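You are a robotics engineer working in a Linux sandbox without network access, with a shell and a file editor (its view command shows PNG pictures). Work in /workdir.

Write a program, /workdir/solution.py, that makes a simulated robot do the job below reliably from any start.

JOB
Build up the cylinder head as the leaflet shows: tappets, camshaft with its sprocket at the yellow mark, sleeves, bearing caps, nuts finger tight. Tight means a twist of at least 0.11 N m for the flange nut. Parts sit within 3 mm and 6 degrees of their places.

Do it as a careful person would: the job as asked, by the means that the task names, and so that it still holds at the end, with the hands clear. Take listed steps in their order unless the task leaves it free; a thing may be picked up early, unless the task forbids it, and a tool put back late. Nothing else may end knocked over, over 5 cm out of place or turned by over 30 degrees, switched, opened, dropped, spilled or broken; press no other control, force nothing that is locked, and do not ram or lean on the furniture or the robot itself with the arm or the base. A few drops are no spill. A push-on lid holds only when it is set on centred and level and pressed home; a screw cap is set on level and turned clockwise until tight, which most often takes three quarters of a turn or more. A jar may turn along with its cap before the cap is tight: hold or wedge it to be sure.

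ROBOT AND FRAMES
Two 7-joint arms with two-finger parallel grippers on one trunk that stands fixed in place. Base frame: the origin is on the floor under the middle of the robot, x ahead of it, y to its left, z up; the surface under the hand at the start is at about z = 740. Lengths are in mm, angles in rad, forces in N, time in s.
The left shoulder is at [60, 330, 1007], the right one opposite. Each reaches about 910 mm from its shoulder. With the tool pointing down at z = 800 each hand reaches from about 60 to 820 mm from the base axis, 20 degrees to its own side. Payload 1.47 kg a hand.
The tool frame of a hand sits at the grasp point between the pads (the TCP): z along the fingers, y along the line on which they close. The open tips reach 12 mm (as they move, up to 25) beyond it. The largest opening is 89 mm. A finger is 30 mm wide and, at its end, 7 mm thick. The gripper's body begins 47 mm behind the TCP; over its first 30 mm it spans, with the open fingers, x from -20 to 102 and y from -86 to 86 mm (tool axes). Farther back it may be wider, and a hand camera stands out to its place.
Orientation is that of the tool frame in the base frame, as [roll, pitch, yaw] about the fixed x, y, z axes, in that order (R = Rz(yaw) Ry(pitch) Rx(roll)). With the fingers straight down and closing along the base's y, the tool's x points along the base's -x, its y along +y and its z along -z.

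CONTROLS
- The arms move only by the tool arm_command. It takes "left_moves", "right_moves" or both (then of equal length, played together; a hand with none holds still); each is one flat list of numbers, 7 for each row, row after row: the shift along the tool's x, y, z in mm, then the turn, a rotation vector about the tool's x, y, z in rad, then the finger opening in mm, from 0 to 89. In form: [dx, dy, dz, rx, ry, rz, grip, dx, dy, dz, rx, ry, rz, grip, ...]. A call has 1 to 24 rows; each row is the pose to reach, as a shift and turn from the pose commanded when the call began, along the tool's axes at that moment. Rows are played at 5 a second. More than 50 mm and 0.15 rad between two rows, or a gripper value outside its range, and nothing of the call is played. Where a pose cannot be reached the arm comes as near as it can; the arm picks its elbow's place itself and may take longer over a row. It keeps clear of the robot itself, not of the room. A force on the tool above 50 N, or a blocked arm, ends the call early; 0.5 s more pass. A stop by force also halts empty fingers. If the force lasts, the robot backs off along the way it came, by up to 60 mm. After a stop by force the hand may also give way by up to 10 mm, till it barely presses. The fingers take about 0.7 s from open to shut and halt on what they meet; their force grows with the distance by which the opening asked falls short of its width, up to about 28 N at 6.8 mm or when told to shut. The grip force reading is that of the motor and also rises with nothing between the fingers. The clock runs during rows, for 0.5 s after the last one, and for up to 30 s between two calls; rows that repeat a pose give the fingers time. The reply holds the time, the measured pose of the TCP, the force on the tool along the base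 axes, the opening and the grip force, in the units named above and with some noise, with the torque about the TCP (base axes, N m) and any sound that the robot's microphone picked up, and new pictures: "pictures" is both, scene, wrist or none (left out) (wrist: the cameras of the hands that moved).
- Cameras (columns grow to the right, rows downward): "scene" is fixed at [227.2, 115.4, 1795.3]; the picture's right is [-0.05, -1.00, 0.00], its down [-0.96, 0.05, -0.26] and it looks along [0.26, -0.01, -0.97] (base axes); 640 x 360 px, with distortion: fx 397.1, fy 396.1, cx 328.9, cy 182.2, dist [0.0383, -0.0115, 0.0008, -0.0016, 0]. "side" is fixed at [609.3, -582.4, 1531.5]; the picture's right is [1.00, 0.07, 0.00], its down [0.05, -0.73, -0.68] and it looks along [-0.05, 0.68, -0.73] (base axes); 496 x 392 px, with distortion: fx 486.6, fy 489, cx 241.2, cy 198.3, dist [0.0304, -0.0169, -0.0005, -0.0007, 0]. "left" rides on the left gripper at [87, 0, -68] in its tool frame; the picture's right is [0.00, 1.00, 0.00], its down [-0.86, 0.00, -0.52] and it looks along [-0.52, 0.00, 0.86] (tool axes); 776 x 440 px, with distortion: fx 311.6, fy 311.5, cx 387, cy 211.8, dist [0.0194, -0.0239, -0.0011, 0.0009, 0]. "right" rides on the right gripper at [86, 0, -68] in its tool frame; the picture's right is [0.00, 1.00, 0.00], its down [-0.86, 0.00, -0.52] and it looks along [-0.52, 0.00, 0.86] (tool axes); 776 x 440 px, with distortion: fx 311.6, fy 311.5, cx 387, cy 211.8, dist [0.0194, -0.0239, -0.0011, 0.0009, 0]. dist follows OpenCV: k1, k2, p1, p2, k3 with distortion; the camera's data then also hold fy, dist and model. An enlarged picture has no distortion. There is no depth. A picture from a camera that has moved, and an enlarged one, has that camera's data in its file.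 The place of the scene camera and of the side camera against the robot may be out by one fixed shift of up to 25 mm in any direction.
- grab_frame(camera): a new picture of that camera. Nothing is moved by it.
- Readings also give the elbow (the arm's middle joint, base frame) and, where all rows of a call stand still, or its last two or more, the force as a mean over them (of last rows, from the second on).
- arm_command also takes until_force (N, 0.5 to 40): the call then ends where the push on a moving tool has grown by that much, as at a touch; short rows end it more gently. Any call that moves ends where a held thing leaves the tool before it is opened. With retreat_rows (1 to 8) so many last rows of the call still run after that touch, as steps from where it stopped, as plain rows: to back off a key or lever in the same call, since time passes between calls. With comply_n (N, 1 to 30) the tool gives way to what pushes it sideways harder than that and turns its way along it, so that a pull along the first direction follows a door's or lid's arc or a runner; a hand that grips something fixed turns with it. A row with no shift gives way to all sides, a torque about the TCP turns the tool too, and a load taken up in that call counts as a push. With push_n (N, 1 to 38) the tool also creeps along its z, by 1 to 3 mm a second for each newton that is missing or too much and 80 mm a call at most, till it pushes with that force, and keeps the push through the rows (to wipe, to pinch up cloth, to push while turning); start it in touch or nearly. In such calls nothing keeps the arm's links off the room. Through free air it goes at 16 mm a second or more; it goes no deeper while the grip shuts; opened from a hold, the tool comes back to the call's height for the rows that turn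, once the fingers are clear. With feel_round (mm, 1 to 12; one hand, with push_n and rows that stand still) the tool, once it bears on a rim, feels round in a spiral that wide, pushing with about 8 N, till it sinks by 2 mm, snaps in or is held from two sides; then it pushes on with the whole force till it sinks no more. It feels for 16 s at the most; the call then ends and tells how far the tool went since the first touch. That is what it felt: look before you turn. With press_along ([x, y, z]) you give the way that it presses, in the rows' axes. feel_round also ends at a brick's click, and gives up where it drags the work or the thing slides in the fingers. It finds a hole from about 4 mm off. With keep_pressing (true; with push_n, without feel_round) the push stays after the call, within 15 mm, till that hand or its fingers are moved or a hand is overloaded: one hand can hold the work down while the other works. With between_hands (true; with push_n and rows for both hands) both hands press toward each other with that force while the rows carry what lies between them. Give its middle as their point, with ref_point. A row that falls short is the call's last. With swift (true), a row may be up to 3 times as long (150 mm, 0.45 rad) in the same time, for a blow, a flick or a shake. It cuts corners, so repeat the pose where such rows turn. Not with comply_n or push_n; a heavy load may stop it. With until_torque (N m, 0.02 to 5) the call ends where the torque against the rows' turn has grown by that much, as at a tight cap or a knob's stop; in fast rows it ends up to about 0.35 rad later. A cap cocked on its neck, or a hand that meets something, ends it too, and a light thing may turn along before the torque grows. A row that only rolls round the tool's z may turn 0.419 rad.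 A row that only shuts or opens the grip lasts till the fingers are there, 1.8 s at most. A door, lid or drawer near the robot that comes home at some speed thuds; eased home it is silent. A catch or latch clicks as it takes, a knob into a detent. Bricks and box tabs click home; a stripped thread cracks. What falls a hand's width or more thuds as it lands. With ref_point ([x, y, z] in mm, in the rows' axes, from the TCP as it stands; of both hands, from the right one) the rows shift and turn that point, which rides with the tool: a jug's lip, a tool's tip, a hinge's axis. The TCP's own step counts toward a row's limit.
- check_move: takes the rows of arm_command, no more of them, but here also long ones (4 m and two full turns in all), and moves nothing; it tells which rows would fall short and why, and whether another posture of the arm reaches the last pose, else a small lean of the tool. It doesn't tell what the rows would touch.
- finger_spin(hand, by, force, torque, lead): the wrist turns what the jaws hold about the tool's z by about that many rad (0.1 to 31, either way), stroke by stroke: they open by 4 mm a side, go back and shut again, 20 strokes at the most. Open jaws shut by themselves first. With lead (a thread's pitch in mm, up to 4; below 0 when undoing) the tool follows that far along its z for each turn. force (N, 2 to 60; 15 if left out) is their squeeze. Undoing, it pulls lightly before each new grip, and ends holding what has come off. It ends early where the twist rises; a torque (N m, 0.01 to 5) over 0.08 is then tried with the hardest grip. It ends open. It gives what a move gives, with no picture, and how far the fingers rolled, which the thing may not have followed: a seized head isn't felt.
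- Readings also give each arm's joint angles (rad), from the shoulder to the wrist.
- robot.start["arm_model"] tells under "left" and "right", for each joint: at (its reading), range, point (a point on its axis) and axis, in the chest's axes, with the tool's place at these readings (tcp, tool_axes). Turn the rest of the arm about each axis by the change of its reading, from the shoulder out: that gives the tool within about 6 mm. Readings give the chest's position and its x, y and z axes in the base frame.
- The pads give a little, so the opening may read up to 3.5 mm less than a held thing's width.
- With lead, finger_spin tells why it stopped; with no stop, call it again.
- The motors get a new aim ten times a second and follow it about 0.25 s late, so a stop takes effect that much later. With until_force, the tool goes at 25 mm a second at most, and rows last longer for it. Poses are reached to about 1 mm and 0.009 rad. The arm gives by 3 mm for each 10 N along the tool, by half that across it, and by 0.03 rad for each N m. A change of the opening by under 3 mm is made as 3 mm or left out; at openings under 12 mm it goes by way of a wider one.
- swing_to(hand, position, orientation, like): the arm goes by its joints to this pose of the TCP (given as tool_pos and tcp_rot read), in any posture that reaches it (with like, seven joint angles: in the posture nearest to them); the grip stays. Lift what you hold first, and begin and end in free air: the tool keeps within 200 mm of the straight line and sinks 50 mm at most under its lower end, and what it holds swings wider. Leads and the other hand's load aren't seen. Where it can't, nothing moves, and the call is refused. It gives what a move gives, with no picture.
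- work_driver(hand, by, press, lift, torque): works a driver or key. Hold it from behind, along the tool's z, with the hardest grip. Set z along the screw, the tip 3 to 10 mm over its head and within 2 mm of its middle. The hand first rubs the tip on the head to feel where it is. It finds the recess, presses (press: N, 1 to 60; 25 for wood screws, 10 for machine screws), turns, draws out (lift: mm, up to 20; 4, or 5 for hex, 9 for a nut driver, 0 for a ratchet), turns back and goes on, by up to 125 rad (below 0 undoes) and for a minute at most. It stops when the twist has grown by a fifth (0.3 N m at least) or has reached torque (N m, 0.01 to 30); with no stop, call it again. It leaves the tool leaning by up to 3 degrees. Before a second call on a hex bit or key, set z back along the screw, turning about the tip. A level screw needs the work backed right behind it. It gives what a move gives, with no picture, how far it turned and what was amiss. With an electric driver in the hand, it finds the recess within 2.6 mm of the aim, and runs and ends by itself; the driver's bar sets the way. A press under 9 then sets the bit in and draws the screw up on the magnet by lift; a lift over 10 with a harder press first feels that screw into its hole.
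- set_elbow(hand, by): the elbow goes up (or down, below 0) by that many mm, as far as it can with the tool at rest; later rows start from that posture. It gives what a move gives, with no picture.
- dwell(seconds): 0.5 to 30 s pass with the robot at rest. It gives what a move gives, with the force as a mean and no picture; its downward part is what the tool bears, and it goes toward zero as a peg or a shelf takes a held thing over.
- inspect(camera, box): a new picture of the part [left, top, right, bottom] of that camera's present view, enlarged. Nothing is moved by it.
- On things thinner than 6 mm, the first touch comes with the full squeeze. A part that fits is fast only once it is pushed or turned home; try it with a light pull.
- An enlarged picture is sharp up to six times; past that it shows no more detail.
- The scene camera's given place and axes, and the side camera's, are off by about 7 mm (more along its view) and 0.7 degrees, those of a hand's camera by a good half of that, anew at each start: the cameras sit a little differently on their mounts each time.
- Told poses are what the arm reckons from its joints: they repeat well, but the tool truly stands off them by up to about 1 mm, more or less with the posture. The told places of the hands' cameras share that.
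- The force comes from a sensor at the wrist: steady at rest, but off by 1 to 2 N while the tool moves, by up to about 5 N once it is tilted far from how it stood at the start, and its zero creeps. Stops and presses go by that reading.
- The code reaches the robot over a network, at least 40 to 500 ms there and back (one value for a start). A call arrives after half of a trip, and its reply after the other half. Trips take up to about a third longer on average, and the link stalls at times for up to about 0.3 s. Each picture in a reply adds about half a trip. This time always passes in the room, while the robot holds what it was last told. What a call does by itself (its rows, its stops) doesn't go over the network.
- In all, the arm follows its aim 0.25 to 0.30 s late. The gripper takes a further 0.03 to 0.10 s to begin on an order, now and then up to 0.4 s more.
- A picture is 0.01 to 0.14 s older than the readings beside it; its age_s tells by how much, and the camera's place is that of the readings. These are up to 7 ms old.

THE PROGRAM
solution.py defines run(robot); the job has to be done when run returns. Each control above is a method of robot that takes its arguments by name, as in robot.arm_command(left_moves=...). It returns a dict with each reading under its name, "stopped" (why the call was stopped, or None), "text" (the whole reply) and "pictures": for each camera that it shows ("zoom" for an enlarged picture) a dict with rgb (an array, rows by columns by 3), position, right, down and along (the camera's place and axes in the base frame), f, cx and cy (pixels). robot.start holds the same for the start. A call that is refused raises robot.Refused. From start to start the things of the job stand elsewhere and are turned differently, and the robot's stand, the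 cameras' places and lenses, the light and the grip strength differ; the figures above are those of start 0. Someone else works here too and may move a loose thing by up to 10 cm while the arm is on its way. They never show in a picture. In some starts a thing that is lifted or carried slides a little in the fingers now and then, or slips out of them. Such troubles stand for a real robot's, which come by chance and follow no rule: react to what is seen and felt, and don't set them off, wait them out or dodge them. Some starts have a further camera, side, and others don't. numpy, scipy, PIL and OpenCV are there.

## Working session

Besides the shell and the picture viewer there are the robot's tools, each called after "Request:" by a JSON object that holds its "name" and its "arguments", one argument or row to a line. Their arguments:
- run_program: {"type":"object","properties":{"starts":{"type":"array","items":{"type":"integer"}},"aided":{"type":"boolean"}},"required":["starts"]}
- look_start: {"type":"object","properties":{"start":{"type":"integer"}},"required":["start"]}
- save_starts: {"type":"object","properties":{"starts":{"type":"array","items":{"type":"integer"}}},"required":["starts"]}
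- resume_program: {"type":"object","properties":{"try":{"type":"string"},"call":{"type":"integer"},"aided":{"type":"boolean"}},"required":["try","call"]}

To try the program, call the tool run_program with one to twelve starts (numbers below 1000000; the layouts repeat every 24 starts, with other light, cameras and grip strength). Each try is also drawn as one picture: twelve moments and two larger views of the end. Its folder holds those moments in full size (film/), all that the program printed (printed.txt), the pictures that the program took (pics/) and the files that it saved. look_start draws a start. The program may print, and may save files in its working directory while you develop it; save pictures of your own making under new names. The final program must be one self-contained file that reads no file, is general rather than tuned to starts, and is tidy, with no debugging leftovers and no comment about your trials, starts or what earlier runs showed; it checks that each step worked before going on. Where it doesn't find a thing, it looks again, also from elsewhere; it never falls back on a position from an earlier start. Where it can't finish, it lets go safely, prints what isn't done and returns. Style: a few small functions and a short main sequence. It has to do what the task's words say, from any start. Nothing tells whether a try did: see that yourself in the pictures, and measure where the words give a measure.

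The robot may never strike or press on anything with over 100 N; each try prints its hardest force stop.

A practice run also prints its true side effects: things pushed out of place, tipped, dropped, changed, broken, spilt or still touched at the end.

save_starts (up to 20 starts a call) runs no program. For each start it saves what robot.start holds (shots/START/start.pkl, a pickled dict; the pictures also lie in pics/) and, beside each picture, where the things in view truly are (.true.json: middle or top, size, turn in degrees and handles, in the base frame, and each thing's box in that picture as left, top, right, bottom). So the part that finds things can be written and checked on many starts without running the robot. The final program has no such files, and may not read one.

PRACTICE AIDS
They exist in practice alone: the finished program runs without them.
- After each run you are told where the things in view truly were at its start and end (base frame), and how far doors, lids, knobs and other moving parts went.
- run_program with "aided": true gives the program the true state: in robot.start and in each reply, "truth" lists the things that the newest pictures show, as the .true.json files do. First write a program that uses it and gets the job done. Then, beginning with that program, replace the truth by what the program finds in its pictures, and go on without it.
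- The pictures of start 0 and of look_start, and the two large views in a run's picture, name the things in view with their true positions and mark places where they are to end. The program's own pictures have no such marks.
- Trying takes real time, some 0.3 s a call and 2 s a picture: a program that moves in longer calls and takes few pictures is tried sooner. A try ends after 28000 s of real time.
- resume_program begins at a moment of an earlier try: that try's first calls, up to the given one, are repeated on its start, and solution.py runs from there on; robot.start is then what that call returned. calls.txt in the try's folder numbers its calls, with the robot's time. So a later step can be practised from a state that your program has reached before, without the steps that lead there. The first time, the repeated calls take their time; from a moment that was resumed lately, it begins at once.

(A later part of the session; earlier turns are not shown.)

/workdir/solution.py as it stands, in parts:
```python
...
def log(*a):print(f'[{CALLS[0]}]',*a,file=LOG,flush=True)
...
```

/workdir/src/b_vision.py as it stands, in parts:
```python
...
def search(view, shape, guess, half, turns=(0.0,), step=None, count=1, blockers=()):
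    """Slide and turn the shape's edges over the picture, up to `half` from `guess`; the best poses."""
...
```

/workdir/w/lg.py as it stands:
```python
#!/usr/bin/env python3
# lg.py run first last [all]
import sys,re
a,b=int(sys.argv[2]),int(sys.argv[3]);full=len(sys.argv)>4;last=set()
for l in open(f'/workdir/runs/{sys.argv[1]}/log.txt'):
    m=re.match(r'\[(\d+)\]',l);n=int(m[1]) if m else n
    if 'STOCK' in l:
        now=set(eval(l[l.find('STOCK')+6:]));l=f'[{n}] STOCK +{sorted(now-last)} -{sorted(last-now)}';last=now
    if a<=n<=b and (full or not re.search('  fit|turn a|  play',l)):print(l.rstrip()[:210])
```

```bash
cd /workdir && ls runs/037_start30 | tail -40; python3 - <<'E'
import re,glob
for d in sorted(glob.glob('runs/0[23][0-9]_start*/log.txt')):
    seq=[];
    for l in open(d):
        if 'play bear_down' in l:
            m=re.search(r'z ([\d.]+) F \[([^\]]*)\].*gap ([\d.]+)',l)
            seq.append((float(m[1]),float(m[2].split()[2]),float(m[3])))
        if 'PRESSED' in l and seq:
            z0=seq[0][0]
            print(d.split('/')[1],l.strip()[:50],' '.join(f'{f:.0f}:{z0-z:.1f}' for z,f,g in seq));seq=[]
E
```

```text
v0149_see_loose.jpg
v0149_see_loose.pkl
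v0156_see_held.jpg
v0156_see_held.pkl
v0157_see_head.jpg
v0157_see_head.pkl
v0162_see_head.jpg
v0162_see_head.pkl
v0162_see_seated.jpg
v0162_see_seated.pkl
v0167_see_loose.jpg
v0167_see_loose.pkl
v0187_see_loose.jpg
v0187_see_loose.pkl
v0193_see_held.jpg
v0193_see_held.pkl
v0194_see_head.jpg
v0194_see_head.pkl
v0199_see_head.jpg
v0199_see_head.pkl
v0219_see_loose.jpg
v0219_see_loose.pkl
v0227_see_held.jpg
v0227_see_held.pkl
v0228_see_head.jpg
v0228_see_head.pkl
v0236_see_head.jpg
v0236_see_head.pkl
v0257_see_head.jpg
v0257_see_head.pkl
v0259_see_head.jpg
v0259_see_head.pkl
v0278_see_head.jpg
v0278_see_head.pkl
v0278_see_seated.jpg
v0278_see_seated.pkl
v0280_see_head.jpg
v0280_see_head.pkl
v0300_see_head.jpg
v0300_see_head.pkl
023_start0 [223] PRESSED -1.21 5:0.0 10:0.4 14:0.5 17:1.7 21:2.4 26:2.6 30:2.7 35:3.1 37:3.2 40:3.2 -1:0.4
024_start1 [208] PRESSED 0.47 6:0.0 10:0.1 14:0.2 18:0.4 21:1.0 23:3.0 26:3.9 30:4.1 35:4.1 37:4.2 3:4.1 -3:3.3
024_start1 [248] PRESSED -9.15 6:0.0 10:0.7 12:2.3 16:2.4 20:2.7 25:3.1 27:3.9 33:4.0 37:4.1 32:11.8 32:13.3 38:13.8 39:13.7 0:0.0
024_start14 [232] PRESSED 0.98 6:0.0 9:1.8 14:2.3 19:3.2 24:3.4 30:3.4 35:3.4 40:3.5 -0:-1.2
024_start14 [265] PRESSED -0.14 6:0.0 13:0.5 16:1.4 20:2.4 26:2.5 33:2.6 38:2.8 40:2.8 -0:-0.2
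024_start2 [232] PRESSED 0.62 5:0.0 8:0.7 11:1.9 11:3.8 18:4.0 22:4.2 26:4.3 30:4.1 34:4.2 37:4.3 3:3.6 -1:2.2
024_start2 [268] PRESSED -0.33 5:0.0 10:0.2 13:1.9 17:2.0 21:2.2 26:2.4 31:2.7 35:2.8 38:2.8 38:2.9 41:2.9 -1:-0.1
024_start3 [213] PRESSED -9.71 6:0.0 10:0.6 14:0.8 16:2.2 18:3.7 22:4.3 28:4.4 31:4.5 26:14.1 31:14.1 35:14.2 39:14.2 39:14.2 40:14.2 -11:7.7
024_start4 [238] PRESSED -7.71 5:0.0 8:0.5 12:1.0 15:2.1 17:2.9 19:4.8 23:4.8 28:4.8 31:4.8 35:4.8 2:11.6 -9:8.0
024_start5 [227] PRESSED -8.98 6:0.0 8:1.7 13:2.2 17:2.7 20:3.0 24:4.0 28:4.1 33:4.2 3:13.5 0:-1.2
024_start7 [211] PRESSED 0.5 6:0.0 9:1.5 14:1.9 17:3.3 22:3.3 27:3.4 32:3.3 37:3.3 38:3.4 40:3.5 -4:2.3
024_start7 [259] PRESSED -1.85 6:0.0 10:0.3 13:1.2 15:2.9 20:2.9 23:2.9 28:3.0 32:3.0 36:3.0 38:3.0 39:3.0 -6:7.4
025_start11 [213] PRESSED -0.5 left [  0.   0. -11.] 6:0.0 10:0.0 15:0.0 19:0.1 24:0.1 29:0.1 29:0.1 29:0.1 35:0.1 28:9.7 34:9.8 38:9.9 40:9.9 42:9.9
025_start18 [236] PRESSED 2.2 right [ 0.  0. 10.] 6:0.0 11:0.0 15:0.1 19:0.1 24:0.1 27:-0.1 30:-0.1 34:0.0 38:1.0 38:2.5 36:6.7 41:6.7
025_start6 [219] PRESSED 0.5 left [ 0. -0. -8.] 5:0.0 9:0.0 14:0.0 18:0.1 22:0.1 27:0.1 29:0.1 33:0.0 37:0.2 38:2.7 34:8.5 38:8.6 2:8.6
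025_start8 [103] PRESSED 0.1 right [-0. -8. -1.] 0:0.0 0:3.8 4:4.6 8:4.6 13:4.6 18:4.6 22:4.6 26:4.6 28:4.6 30:4.6
025_start8 [247] PRESSED 0.1 right [-0. -0. 10.] 5:0.0 10:0.0 14:0.0 20:0.0 24:0.0 28:0.3 28:0.3 31:0.3 36:0.3 28:9.0 35:9.0 39:9.1 41:9.1 43:9.1
027_start14 [231] PRESSED -0.4 left [ 0. -0. -5.] 6:0.0 10:0.7 12:3.1 17:3.3 22:3.4
027_start14 [264] PRESSED 0.2 right [ 0. -0.  5.] 6:0.0 12:1.3 19:1.5 20:2.7 21:2.7 22:2.8
028_start20 [210] PRESSED -0.3 right [ 0. -0.  1.] 6:0.0 12:0.8 16:2.3 19:4.1 22:4.1
028_start20 [243] PRESSED -0.9 right [ 0. -0. 11.] 10:0.0 17:0.1 24:0.2 25:2.1 28:2.1
028_start21 [156] PRESSED 0.8 left [  0. -15. -28.] 7:0.0 11:0.0 15:0.1 18:0.0 21:0.0 22:0.0 26:0.0 27:0.0 28:0.0 32:0.1 33:0.1
028_start22 [172] PRESSED 1.7 left [ -0. -20.  -4.] 8:0.0 12:0.1 17:0.1 20:0.1 21:0.1 25:0.1 28:0.2 31:0.2 34:0.2 36:0.2 38:0.2
028_start22 [214] PRESSED 1.3 left [ -0. -15. -14.] 8:0.0 12:0.0 17:0.0 20:0.0 21:0.0 26:0.0 28:0.0 32:0.0 36:0.0 37:0.1 38:0.1
028_start22 [249] PRESSED 0.7 right [  0. -15.  16.] 7:0.0 12:-0.1 15:-0.1 20:0.0 21:-0.1 21:-0.1 23:-0.1
028_start22 [336] PRESSED 1.5 left [ -0. -15. -24.] 5:0.0 9:0.3 12:0.5 15:1.8 16:3.9 19:4.0 22:4.1 26:4.2 28:4.2 31:4.4 32:4.4 37:4.4 3:3.9
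028_start22 [378] PRESSED 0.3 right [ 0. -8. 16.] 5:0.0 10:0.1 14:0.1 18:0.4 20:0.6 21:0.7 25:1.1 27:1.4 27:1.6 28:2.0 30:3.8 31:3.9 34:4.0
030_start12 [249] PRESSED 0.3 left [  0.  -8. -25.] 5:0.0 8:0.3 12:0.7 15:1.3 16:4.0 20:4.2 22:4.3
030_start12 [291] PRESSED 2.7 right [ 0. -0.  5.] 4:0.0 9:0.4 12:0.5 16:1.4 20:1.6 22:2.0 26:2.0 26:2.1 29:2.1 31:2.2 32:2.2 37:2.3
030_start12 [309] PRESSED 0.2 right [ 0. -0.  5.] 5:0.0 10:0.3 14:0.5 18:0.8 19:2.0 21:2.5 21:2.6
030_start16 [185] PRESSED -0.2 left [ -0.  -8. -24.] 6:0.0 11:0.0 15:0.0 20:0.0 21:-0.1 22:-0.1
030_start16 [340] PRESSED -0.2 right [-0.  0. 26.] 10:0.0 14:0.1 18:0.1 21:0.2 22:0.2 27:0.3 28:0.5 30:0.7 32:1.2 33:1.6
030_start16 [375] PRESSED -0.9 right [0. 0. 6.] 6:0.0 11:0.3 16:1.6 19:1.8 22:1.9
030_start21 [153] PRESSED 0.5 left [ -0.  -8. -18.] 8:0.0 11:0.0 16:0.0 20:0.0 22:0.0
030_start21 [187] PRESSED 0.3 right [ -0. -15.  22.] 8:0.0 12:0.0 16:0.0 20:0.0 20:0.0 22:0.0
030_start21 [254] PRESSED 0.6 left [ -0.  -8. -18.] 4:0.0 7:0.4 12:0.7 14:2.1 19:2.2 18:2.9 22:4.5
030_start21 [292] PRESSED -0.1 right [ 0. -8. 12.] 4:0.0 9:0.0 12:0.1 16:0.3 19:0.9 21:1.4 21:1.5 24:3.4 27:3.5 27:3.6
030_start22 [301] PRESSED 0.8 left [ -0. -15. -24.] 4:0.0 8:0.4 11:1.2 15:1.8 17:2.9 20:3.0 22:3.0
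030_start22 [342] PRESSED 0.4 right [ 0. -8. 16.] 4:0.0 10:0.1 14:0.3 17:0.8 20:0.9 20:1.1 22:1.3 25:2.0 26:3.5 27:3.6 29:3.6
033_start33 [283] PRESSED -0.2 left [0. 0. 6.] 5:0.0 8:0.2 12:1.6 15:3.2 19:3.3 21:3.4 24:3.4
033_start33 [318] PRESSED -0.0 left [ 0. -0. -4.] 5:0.0 8:0.1 11:2.0 14:3.3 18:3.4 21:3.4 22:3.5
033_start37 [245] PRESSED 0.3 left [ -0.  -8. -23.] 8:0.0 10:1.4 15:1.5 17:1.6 22:1.7
033_start37 [275] PRESSED -6.3 right [ 0. -8.  6.] -0:0.0
033_start37 [291] PRESSED -0.9 right [ 0. -8.  6.] 7:0.0 10:0.3 13:1.5 17:1.9 21:2.0 22:1.9
033_start37 [353] PRESSED 7.9 right [  0. -15.  36.] 4:0.0 8:0.0 12:0.2 16:0.2 19:0.2 21:0.2 22:0.2 26:0.3 27:0.2 28:0.2 31:0.2 33:0.2 2:-0.3
033_start37 [375] PRESSED 7.9 right [  0. -15.  36.] 4:0.0 8:0.0 12:0.0 16:0.1 20:0.1 22:0.1 25:0.1 26:0.0 28:0.0 31:0.0 33:0.0 2:-0.2
033_start39 [275] PRESSED 0.5 left [ 0. -0.  4.] 5:0.0 9:0.4 13:1.2 16:2.1 21:2.1 21:2.2
033_start39 [312] PRESSED 0.7 left [ 0. -8. -6.] 5:0.0 10:0.3 12:1.5 15:2.8 18:2.9 21:3.0
033_start40 [293] PRESSED 1.8 right [ 0.  0. 26.] 5:0.0 10:0.1 13:0.3 16:1.2 21:1.4 21:1.4 25:1.4 28:1.5 32:1.6 32:1.7 38:1.7
033_start40 [309] PRESSED -0.7 right [ 0.  0. 26.] 6:0.0 12:0.1 16:0.2 20:0.3 21:0.4 23:0.5
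033_start40 [345] PRESSED -0.7 right [0. 0. 6.] 7:0.0 11:1.4 15:1.5 20:1.7 21:1.7
033_start41 [254] PRESSED -0.0 right [ 0. -0.  3.] 7:0.0 11:0.3 16:1.0 18:2.9 22:4.0
033_start41 [285] PRESSED -0.1 right [ 0.  0. 13.] 6:0.0 14:0.2 16:2.0 22:2.1
033_start43 [259] PRESSED -0.1 right [-0. -0. -5.] 8:0.0 12:1.2 17:1.3 21:1.4 22:1.4
033_start43 [314] PRESSED -0.3 right [ 0. -0.  5.] 4:0.0 8:0.2 13:0.5 19:0.7 21:1.1 21:2.1 22:2.2
033_start47 [265] PRESSED 0.6 right [ 0. -0.  0.] 6:0.0 10:0.1 13:0.9 18:1.1 19:2.9 21:2.9 26:3.0 27:3.0 29:3.0 33:3.1 35:3.8 39:3.8
033_start47 [299] PRESSED 0.6 right [ 0.  0. 10.] 6:0.0 11:0.8 16:0.9 20:2.0 22:2.2
037_start24 [235] PRESSED -0.2 left [ 0. -0.  2.] 5:0.0 10:0.9 12:1.9 16:3.4 20:3.5 22:3.5
037_start24 [271] PRESSED -0.0 left [ 0. -0. -8.] 9:0.0 13:0.7 19:0.8 20:1.0 21:1.8 20:2.2 23:2.2
037_start25 [240] PRESSED -0.2 left [ 0. -0.  3.] 5:0.0 9:0.2 12:1.0 15:2.1 18:3.9 21:4.0
037_start25 [274] PRESSED -0.1 right [ 0. -0. 12.] 6:0.0 9:1.2 12:3.3 16:3.4 20:3.4 22:3.5
037_start26 [251] PRESSED 2.0 right [ 0. -0. 28.] 6:0.0 9:0.9 12:0.9 18:0.9 21:1.0 21:1.0 27:1.0 26:1.2 29:1.3 33:1.1 35:1.2 38:1.3
037_start26 [266] PRESSED -0.6 right [ 0. -0. 28.] 8:0.0 12:1.4 14:2.2 18:2.3 22:2.4
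037_start26 [301] PRESSED -0.6 right [ 0. -0.  8.] 6:0.0 11:0.3 13:1.8 19:2.0 20:2.2 22:3.2
037_start27 [253] PRESSED -0.3 left [ 0.  0. -2.] 5:0.0 11:0.5 13:2.2 16:3.7 21:3.5
037_start27 [292] PRESSED 1.9 right [ 0. -0.  8.] 5:0.0 11:0.1 16:0.3 20:0.9 20:1.3 22:1.4 28:1.5 31:1.5 33:1.7 37:1.9 39:1.9
037_start27 [307] PRESSED -0.5 right [ 0. -0.  8.] 6:0.0 12:0.2 17:0.3 21:0.6 23:0.7
037_start28 [245] PRESSED 0.5 left [  0.  -0. -28.] 10:0.0 13:0.6 18:0.8 19:1.8 22:2.2
037_start28 [281] PRESSED -0.6 right [-0. -0. 12.] 6:0.0 12:0.0 17:0.2 19:1.7 21:1.9 22:1.9
037_start29 [258] PRESSED 0.8 left [ -0.  -0. -31.] 9:0.0 13:0.6 16:0.7 21:0.7 25:0.8 27:0.9 29:0.9
037_start29 [290] PRESSED -0.5 right [ 0. -0.  9.] 8:0.0 11:1.9 16:2.0 21:2.1
037_start30 [253] PRESSED 4.9 left [  0.  -0. -28.] 5:0.0 10:0.2 15:0.3 19:0.4 22:0.0 26:0.1 27:0.1 28:0.1 33:0.2 37:0.3 37:0.3 38:0.4
037_start30 [274] PRESSED 4.7 left [  0.  -0. -28.] 5:0.0 9:0.1 14:0.2 19:0.6 20:0.6 22:0.7 26:0.9 28:0.8 33:0.9 36:0.7 38:0.8
037_start30 [296] PRESSED 4.7 left [  0.  -0. -28.] 5:0.0 10:0.1 15:0.2 19:0.4 21:0.6 21:0.7 26:0.8 26:0.8 28:0.9 32:0.8 38:0.8
037_start31 [268] PRESSED 2.1 right [ 0. -0.  1.] 5:0.0 10:0.6 14:1.5 19:1.5 22:1.5 26:1.5 27:1.5 32:1.5 32:1.5 37:1.7
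037_start31 [284] PRESSED -0.2 right [ 0. -0.  1.] 10:0.0 16:0.2 20:0.9 20:1.7 20:2.4 22:2.5
037_start31 [320] PRESSED -0.7 right [ 0. -0. 11.] 6:0.0 10:1.5 12:3.3 17:3.4 22:3.5
037_start32 [234] PRESSED -3.3 right [-0. -0. -1.] 0:0.0 6:0.0 10:0.5 12:2.0 14:3.6
037_start32 [250] PRESSED 0.7 right [-0. -0. -1.] 6:0.0 10:0.1 15:0.4 18:0.9 19:2.8 22:2.8
037_start32 [283] PRESSED 0.4 right [-0. -0.  9.] 5:0.0 11:0.3 15:0.7 16:3.9 21:4.0
037_start34 [245] PRESSED -1.2 left [ 0. -0. -3.] 10:0.0 15:0.5 17:2.6 21:2.7
037_start34 [281] PRESSED -2.0 right [ 0. -0.  7.] 6:0.0 12:0.2 14:1.5 19:1.5 21:1.6 21:1.7
037_start35 [258] PRESSED -0.2 left [ 0. -0. -1.] 5:0.0 9:1.0 12:3.5 16:3.1 20:3.1 22:3.1
037_start35 [295] PRESSED -0.0 right [ 0. -0.  9.] 7:0.0 12:0.3 15:1.0 20:1.1 21:0.9
037_start68 [239] PRESSED 0.9 right [-0. -0.  0.] 6:0.0 10:1.4 15:2.7 20:2.9 24:3.0 28:3.0 33:3.0 39:3.1
037_start68 [275] PRESSED 0.8 right [-0. -0. 10.] 8:0.0 13:0.4 17:1.8 20:4.0 21:4.1 28:4.2 35:4.3 38:4.4
```

```bash
cd /workdir && python3 w/lg.py 037_start32 340 420 all | cut -c1-200 | grep -v "fit see_seated"
```

```text
[340] turn a 59.9 [702.98 -51.13 877.08] [703.48 -50.79 877.3 ] tw -0.05 [-5.1 -3.3  5. ] 12.8 27.9 False
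[341]   play start_thread r 2 err [-0.74 -0.35  0.51] z 910.0 F [-5.4 -2.8  2.7] T [-0.08  0.12 -0.06] gap 12.8
[342]   play start_thread r 3 err [-0.74 -0.35 -3.99] z 910.0 F [-2.4 -1.8 -3.2] T [-0.03  0.04 -0.05] gap 12.8
[342] pull 5.9 [-0.74 -0.35  0.51]
[343]   play start_thread r 2 err [-0.74 -0.35  0.51] z 910.0 F [-4.8 -2.7  1.4] T [-0.08  0.17 -0.05] gap 12.8
[343] INSERTED joints [ 0.79  0.75 -0.5   1.3   0.21  0.92  0.52]
[345] turn a 60.0 [704.05 -51.7  876.18] [703.48 -50.79 876.38] tw -0.05 [-1.6 -3.5  0.8] 12.8 27.9 False
[347] turn a 60.0 [704.12 -51.6  876.18] [703.48 -50.79 876.17] tw -0.05 [-1.6 -3.5  0.9] 12.8 27.4 False
[349] turn a 60.0 [704.99 -51.58 875.77] [703.48 -50.79 875.96] tw -0.06 [ 2.5 -1.6  0.8] 12.8 27.8 False
[351] turn a 60.0 [704.25 -51.59 875.19] [703.48 -50.79 875.75] tw -0.06 [ 0.9 -2.7  0.5] 12.8 27.9 False
[353] turn a 60.0 [704.45 -51.61 874.98] [703.48 -50.79 875.55] tw -0.07 [ 0.8 -2.6  0. ] 12.8 27.5 False
[355] turn a 60.0 [704.62 -51.8  874.98] [703.48 -50.79 875.34] tw -0.05 [ 1.  -3.   1.3] 12.8 28.1 False
[357] turn a 60.0 [704.25 -51.58 874.39] [703.48 -50.79 875.13] tw -0.05 [ 0.5 -2.7 -0.1] 13.1 27.9 False
[359] turn a 60.0 [704.93 -51.54 874.38] [703.48 -50.79 874.92] tw -0.06 [ 2.7 -1.4  0.3] 13.1 28.0 False
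[361] turn a 60.0 [704.04 -51.55 874.09] [703.48 -50.79 874.71] tw -0.06 [ 1.  -2.2  0.1] 13.1 27.5 False
[363] turn a 60.0 [704.05 -51.71 873.78] [703.48 -50.79 874.5 ] tw -0.03 [-2.7 -3.5  1. ] 13.1 27.6 False
[365] turn a 60.0 [704.24 -51.56 873.78] [703.48 -50.79 874.3 ] tw -0.04 [ 0.  -3.4  2.4] 12.8 27.7 False
[367] turn a 60.0 [704.22 -51.69 873.18] [703.48 -50.79 874.09] tw -0.05 [ 1.2 -1.9  0.4] 13.1 27.8 False
[369] turn a 60.0 [704.72 -51.8  873.28] [703.48 -50.79 873.88] tw -0.05 [ 2.2 -2.   2. ] 12.8 27.8 False
[371] turn a 60.0 [704.49 -51.57 873.07] [703.48 -50.79 873.67] tw -0.05 [ 1.9 -1.9  2.7] 12.8 28.1 False
[373] turn a 60.0 [704.58 -51.61 872.58] [703.48 -50.79 873.46] tw -0.04 [ 1.1 -2.9  1.9] 13.1 28.1 False
[375] turn a 60.0 [704.67 -51.68 872.78] [703.48 -50.79 873.25] tw -0.06 [ 0.8 -2.3  2.5] 12.8 28.1 False
[377] turn a 60.0 [704.72 -51.76 872.38] [703.48 -50.79 873.05] tw -0.04 [ 3.5 -1.9  2.1] 13.1 27.9 False
[379] turn a 60.0 [704.72 -51.96 871.88] [703.48 -50.79 872.84] tw -0.03 [ 2.9 -1.9  1.9] 13.1 27.5 False
[381] turn a 60.0 [704.94 -51.94 872.07] [703.48 -50.79 872.63] tw -0.04 [ 2.3 -2.6  2.4] 12.8 27.7 False
[383] turn a 60.0 [703.9  -51.66 871.68] [703.48 -50.79 872.42] tw -0.04 [ 1.  -2.7  2.4] 13.1 28.2 False
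[385] turn a 60.0 [704.32 -51.5  871.38] [703.48 -50.79 872.21] tw -0.05 [ 0.5 -3.7  3.3] 13.1 28.1 False
[387] turn a 60.0 [703.94 -51.55 871.39] [703.48 -50.79 872.  ] tw -0.05 [ 1.3 -2.9  3.7] 12.8 28.4 False
[389] turn a 60.0 [704.29 -51.57 871.17] [703.48 -50.79 871.8 ] tw -0.04 [ 1.2 -2.5  3.7] 13.1 28.0 False
[391] turn a 60.0 [704.3  -51.8  870.58] [703.48 -50.79 871.59] tw -0.02 [ 2.2 -2.6  3.5] 13.1 28.0 False
[393] turn a 60.0 [704.01 -51.71 870.88] [703.48 -50.79 871.38] tw -0.04 [ 1.2 -2.3  3.2] 12.8 27.2 False
[395] turn a 60.0 [704.25 -51.78 870.59] [703.48 -50.79 871.17] tw -0.04 [ 0.3 -2.4  3.1] 12.8 27.7 False
[397] turn a 60.0 [704.15 -51.6  870.18] [703.48 -50.79 870.96] tw -0.04 [-0.1 -2.2  3.2] 12.8 27.9 False
[399] turn a 60.0 [704.04 -51.56 869.98] [703.48 -50.79 870.75] tw -0.04 [ 1.6 -2.3  2.7] 13.1 27.6 False
[400] TROUBLE in screw_down the fingers lost the nut
[403]   fit see_head head d [-0.05 -0.14 -0.7   0.01 -0.01 -0.06] score 0.72
[403] SEATED 2.05
[405]   play <genexpr> r 10 err [-0.05  0.27  0.77] z 906.3 F [ 0.  -0.2 -0.1] T [ 0.02 -0.01 -0.02] gap 20.0
[407] turn a 60.0 [703.66 -51.66 873.09] [703.48 -50.79 872.62] tw -0.08 [-1.1 -1.8  0. ] 12.8 27.7 False
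[409] turn a 60.0 [703.29 -51.55 872.6 ] [703.48 -50.79 872.42] tw -0.06 [-1.7 -1.5  0. ] 12.8 28.4 False
[411] turn a 60.0 [703.39 -51.61 872.6 ] [703.48 -50.79 872.21] tw -0.07 [-1.5 -1.3  0. ] 12.8 28.4 False
[413] turn a 60.0 [703.19 -51.47 872.09] [703.48 -50.79 872.  ] tw -0.05 [-1.2 -1.9 -0.1] 12.8 28.3 False
[415] turn a 60.0 [703.47 -51.53 871.69] [703.48 -50.79 871.79] tw -0.07 [-1.2 -1.8  0.1] 13.1 28.0 False
[417] turn a 60.0 [703.44 -51.44 871.79] [703.48 -50.79 871.58] tw -0.07 [-1.1 -1.3  0. ] 13.1 27.4 False
[419]   play turn r 8 err [ 0.36 -0.65 -0.07] z 904.0 F [0.8 0.1 0. ] T [ 0.02  0.06 -0.16] gap 12.8 stopped in row 8 (right hand): the torque grew by the amount asked; the com
[419] turn a 57.6 [703.76 -51.59 871.1 ] [703.48 -50.79 871.37] tw -0.16 [0.8 0.1 0. ] 12.8 27.9 True
[420] turn a 60.0 [703.59 -51.55 871.1 ] [703.48 -50.79 871.37] tw 0.11 [ 0.4 -2.  -0.1] 13.1 27.7 False
```

```bash
cd /workdir && python3 w/lg.py 037_start32 525 575 all | cut -c1-200 | grep -v "fit see_seated"
```

```text
[525] turn a 16.0 [ 702.33 -151.37  869.96] [ 702.13 -151.22  870.16] tw 0.18 [0.7 0.  0. ] 14.4 28.2 False
[525] TIGHT? 38 [0.2  0.3  0.23 0.22 0.22] free -0.04175627017050771 12.8 14.4
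[528]   fit see_head head d [ 0.06 -0.27 -0.16 -0.    0.    0.01] score 0.76
[528] SEATED 0.25
[528] CHECKPOINT 13 call 528 t 1905
[530] PICK nut right at [ 532.19 -266.69] [-0. -0. 17.] -> [-50. -26.] [-0. -0. 59.] drop 0 comfort 36 51 t 1914
[532] STOCK +[] -[('nut', 703, -337)]
[533]   fit see_loose nut d [ 0.14  0.02  0.    0.    0.   -0.14] score 0.58
[533]   fit see_loose nut d [-0.3   0.04  0.    0.    0.    0.05] score 0.58
[535]   play settle r 2 err [-0.58  0.25 -0.34] z 793.9 F [-0.3  0.   0.1] T [ 0.   -0.05 -0.02] gap 24.3
[536]   play <genexpr> r 11 err [-0.08  0.15  0.16] z 769.4 F [-0.2  0.   0.2] T [ 0.   -0.02 -0.01] gap 24.3
[541]   fit see_held nut d [ 0.13  0.15  0.01 -0.01  0.16  0.04] score 0.31
[541]   fit see_held nut d [ 3.9   0.36 -3.48  0.    2.96 -0.02] score 0.45
[541]   fit see_held nut d [ 0.43 -0.01 -0.35  0.    0.47 -0.03] score 0.44
[542]   fit see_head head d [-0.14 -0.36  0.14  0.   -0.01 -0.05] score 0.62
[544]   play settle r 2 err [ 0.52 -0.36  1.24] z 908.5 F [-0.4 -0.1  2.6] T [ 0.01 -0.04 -0.01] gap 12.8
[545]   play <genexpr> r 7 err [ 0.52 -0.36 11.24] z 908.5 F [-0.3 -0.2  1.2] T [-0.01 -0.04 -0.01] gap 12.8 stopped in row 4 (right hand): the force on the tool changed by as much as
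[546] turn a 60.0 [651.34 -49.59 882.56] [651.04 -50.37 882.74] tw -0.00 [-0.1  0.9  4. ] 12.8 28.1 False
[547]   play start_thread r 2 err [-0.25  0.38  0.51] z 908.3 F [-0.8 -0.2  2.8] T [-0.01 -0.04 -0.01] gap 12.8
[548]   play start_thread r 3 err [-0.05  0.58 -0.69] z 911.6 F [-0.3 -0.1 -0.1] T [ 0.01 -0.04 -0.01] gap 12.8
[548] pull 2.9 [-0.05  0.58  3.81]
[549]   play start_thread r 2 err [-0.15  0.68  0.21] z 908.0 F [-0.6  0.2  2.1] T [-0.04 -0.03  0.  ] gap 12.8
[549] INSERTED joints [ 0.34  0.76  0.18  1.12 -0.1   1.33  0.5 ]
[550] TROUBLE in screw_down the fingers lost the nut
[553]   fit see_head head d [ 0.83 -0.01 -0.62 -0.   -0.   -0.05] score 0.71
[557]   fit see_head head d [ 0.06  0.34 -0.45  0.   -0.    0.06] score 0.85
[561]   fit see_head head d [-0.09 -0.32 -0.72 -0.   -0.03 -0.03] score 0.87
[561] SEATED inf
[563]   play <genexpr> r 11 err [ 0.62 -0.46  0.14] z 904.4 F [-0.1 -0.2  0.2] T [ 0.02  0.   -0.02] gap 22.1
[565] turn a 60.0 [651.05 -50.87 878.83] [651.04 -50.37 878.5 ] tw 0.00 [-0.1 -0.1  0.1] 0.0 22.5 False
[566] TROUBLE in screw_down the fingers lost the nut
[569]   fit see_head head d [ 0.49 -0.09 -0.61 -0.   -0.   -0.06] score 0.75
[573]   fit see_head head d [ 0.09  0.09 -0.27  0.    0.    0.03] score 0.88
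```

View /workdir/runs/037_start30/v0278_see_seated.jpg

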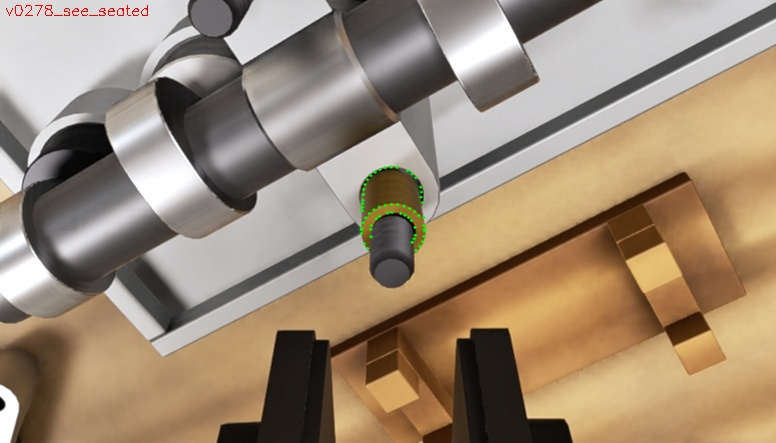

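```bash
cd /workdir && ls runs/037_start32 | grep -E "v05[2-6]" ; cat w/cp.py; python3 - <<'E'
import cv2,numpy as np,glob
fs=sorted(glob.glob('/workdir/runs/037_start32/v05[3-5]*.jpg'))[:4]
ims=[cv2.imread(f) for f in fs]
cv2.imwrite('/workdir/w/m.png',np.vstack([np.hstack(ims[:2]),np.hstack(ims[2:4])]))
E
```

```text
v0528_see_head.jpg
v0528_see_head.pkl
v0528_see_seated.jpg
v0528_see_seated.pkl
v0533_see_loose.jpg
v0533_see_loose.pkl
v0541_see_held.jpg
v0541_see_held.pkl
v0542_see_head.jpg
v0542_see_head.pkl
v0553_see_head.jpg
v0553_see_head.pkl
v0557_see_head.jpg
v0557_see_head.pkl
v0561_see_head.jpg
v0561_see_head.pkl
v0569_see_head.jpg
v0569_see_head.pkl
import sys,os;os.chdir('/workdir')
exec(open('/workdir/w/dd.py').read())
np.set_printoptions(precision=2,suppress=True,linewidth=190)
def unpack(d):
    v=View(dict(d['pic'],rgb=cv2.imdecode(d['png'],1)),d['corr']);v.fingers=[Solid(*s) for s in d['fingers']];v.raw=cv2.imdecode(d['png'],1);return v
def cp(run,n):
    st=pickle.load(open(f'runs/{run}/cp{n:02d}.pkl','rb'));c=cell_of(run,st);c.views={k:unpack(d) for k,d in st['views'].items()};c.call=st['call'];return c
def seen(run):return pickle.load(open(f'runs/{run}/seen.pkl','rb'))
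def ang(p):return np.degrees(angles_of(p)).round()
def desc(pl):return pl and f"{pl.part.shape.name} {pl.hand.side} {pl.start[:2,3].round()} {ang(pl.start@pl.grasp.pose)}>{ang(pl.goal@pl.grasp.pose)} goal {pl.goal[:3,3].round()} d{pl.drop}"
```

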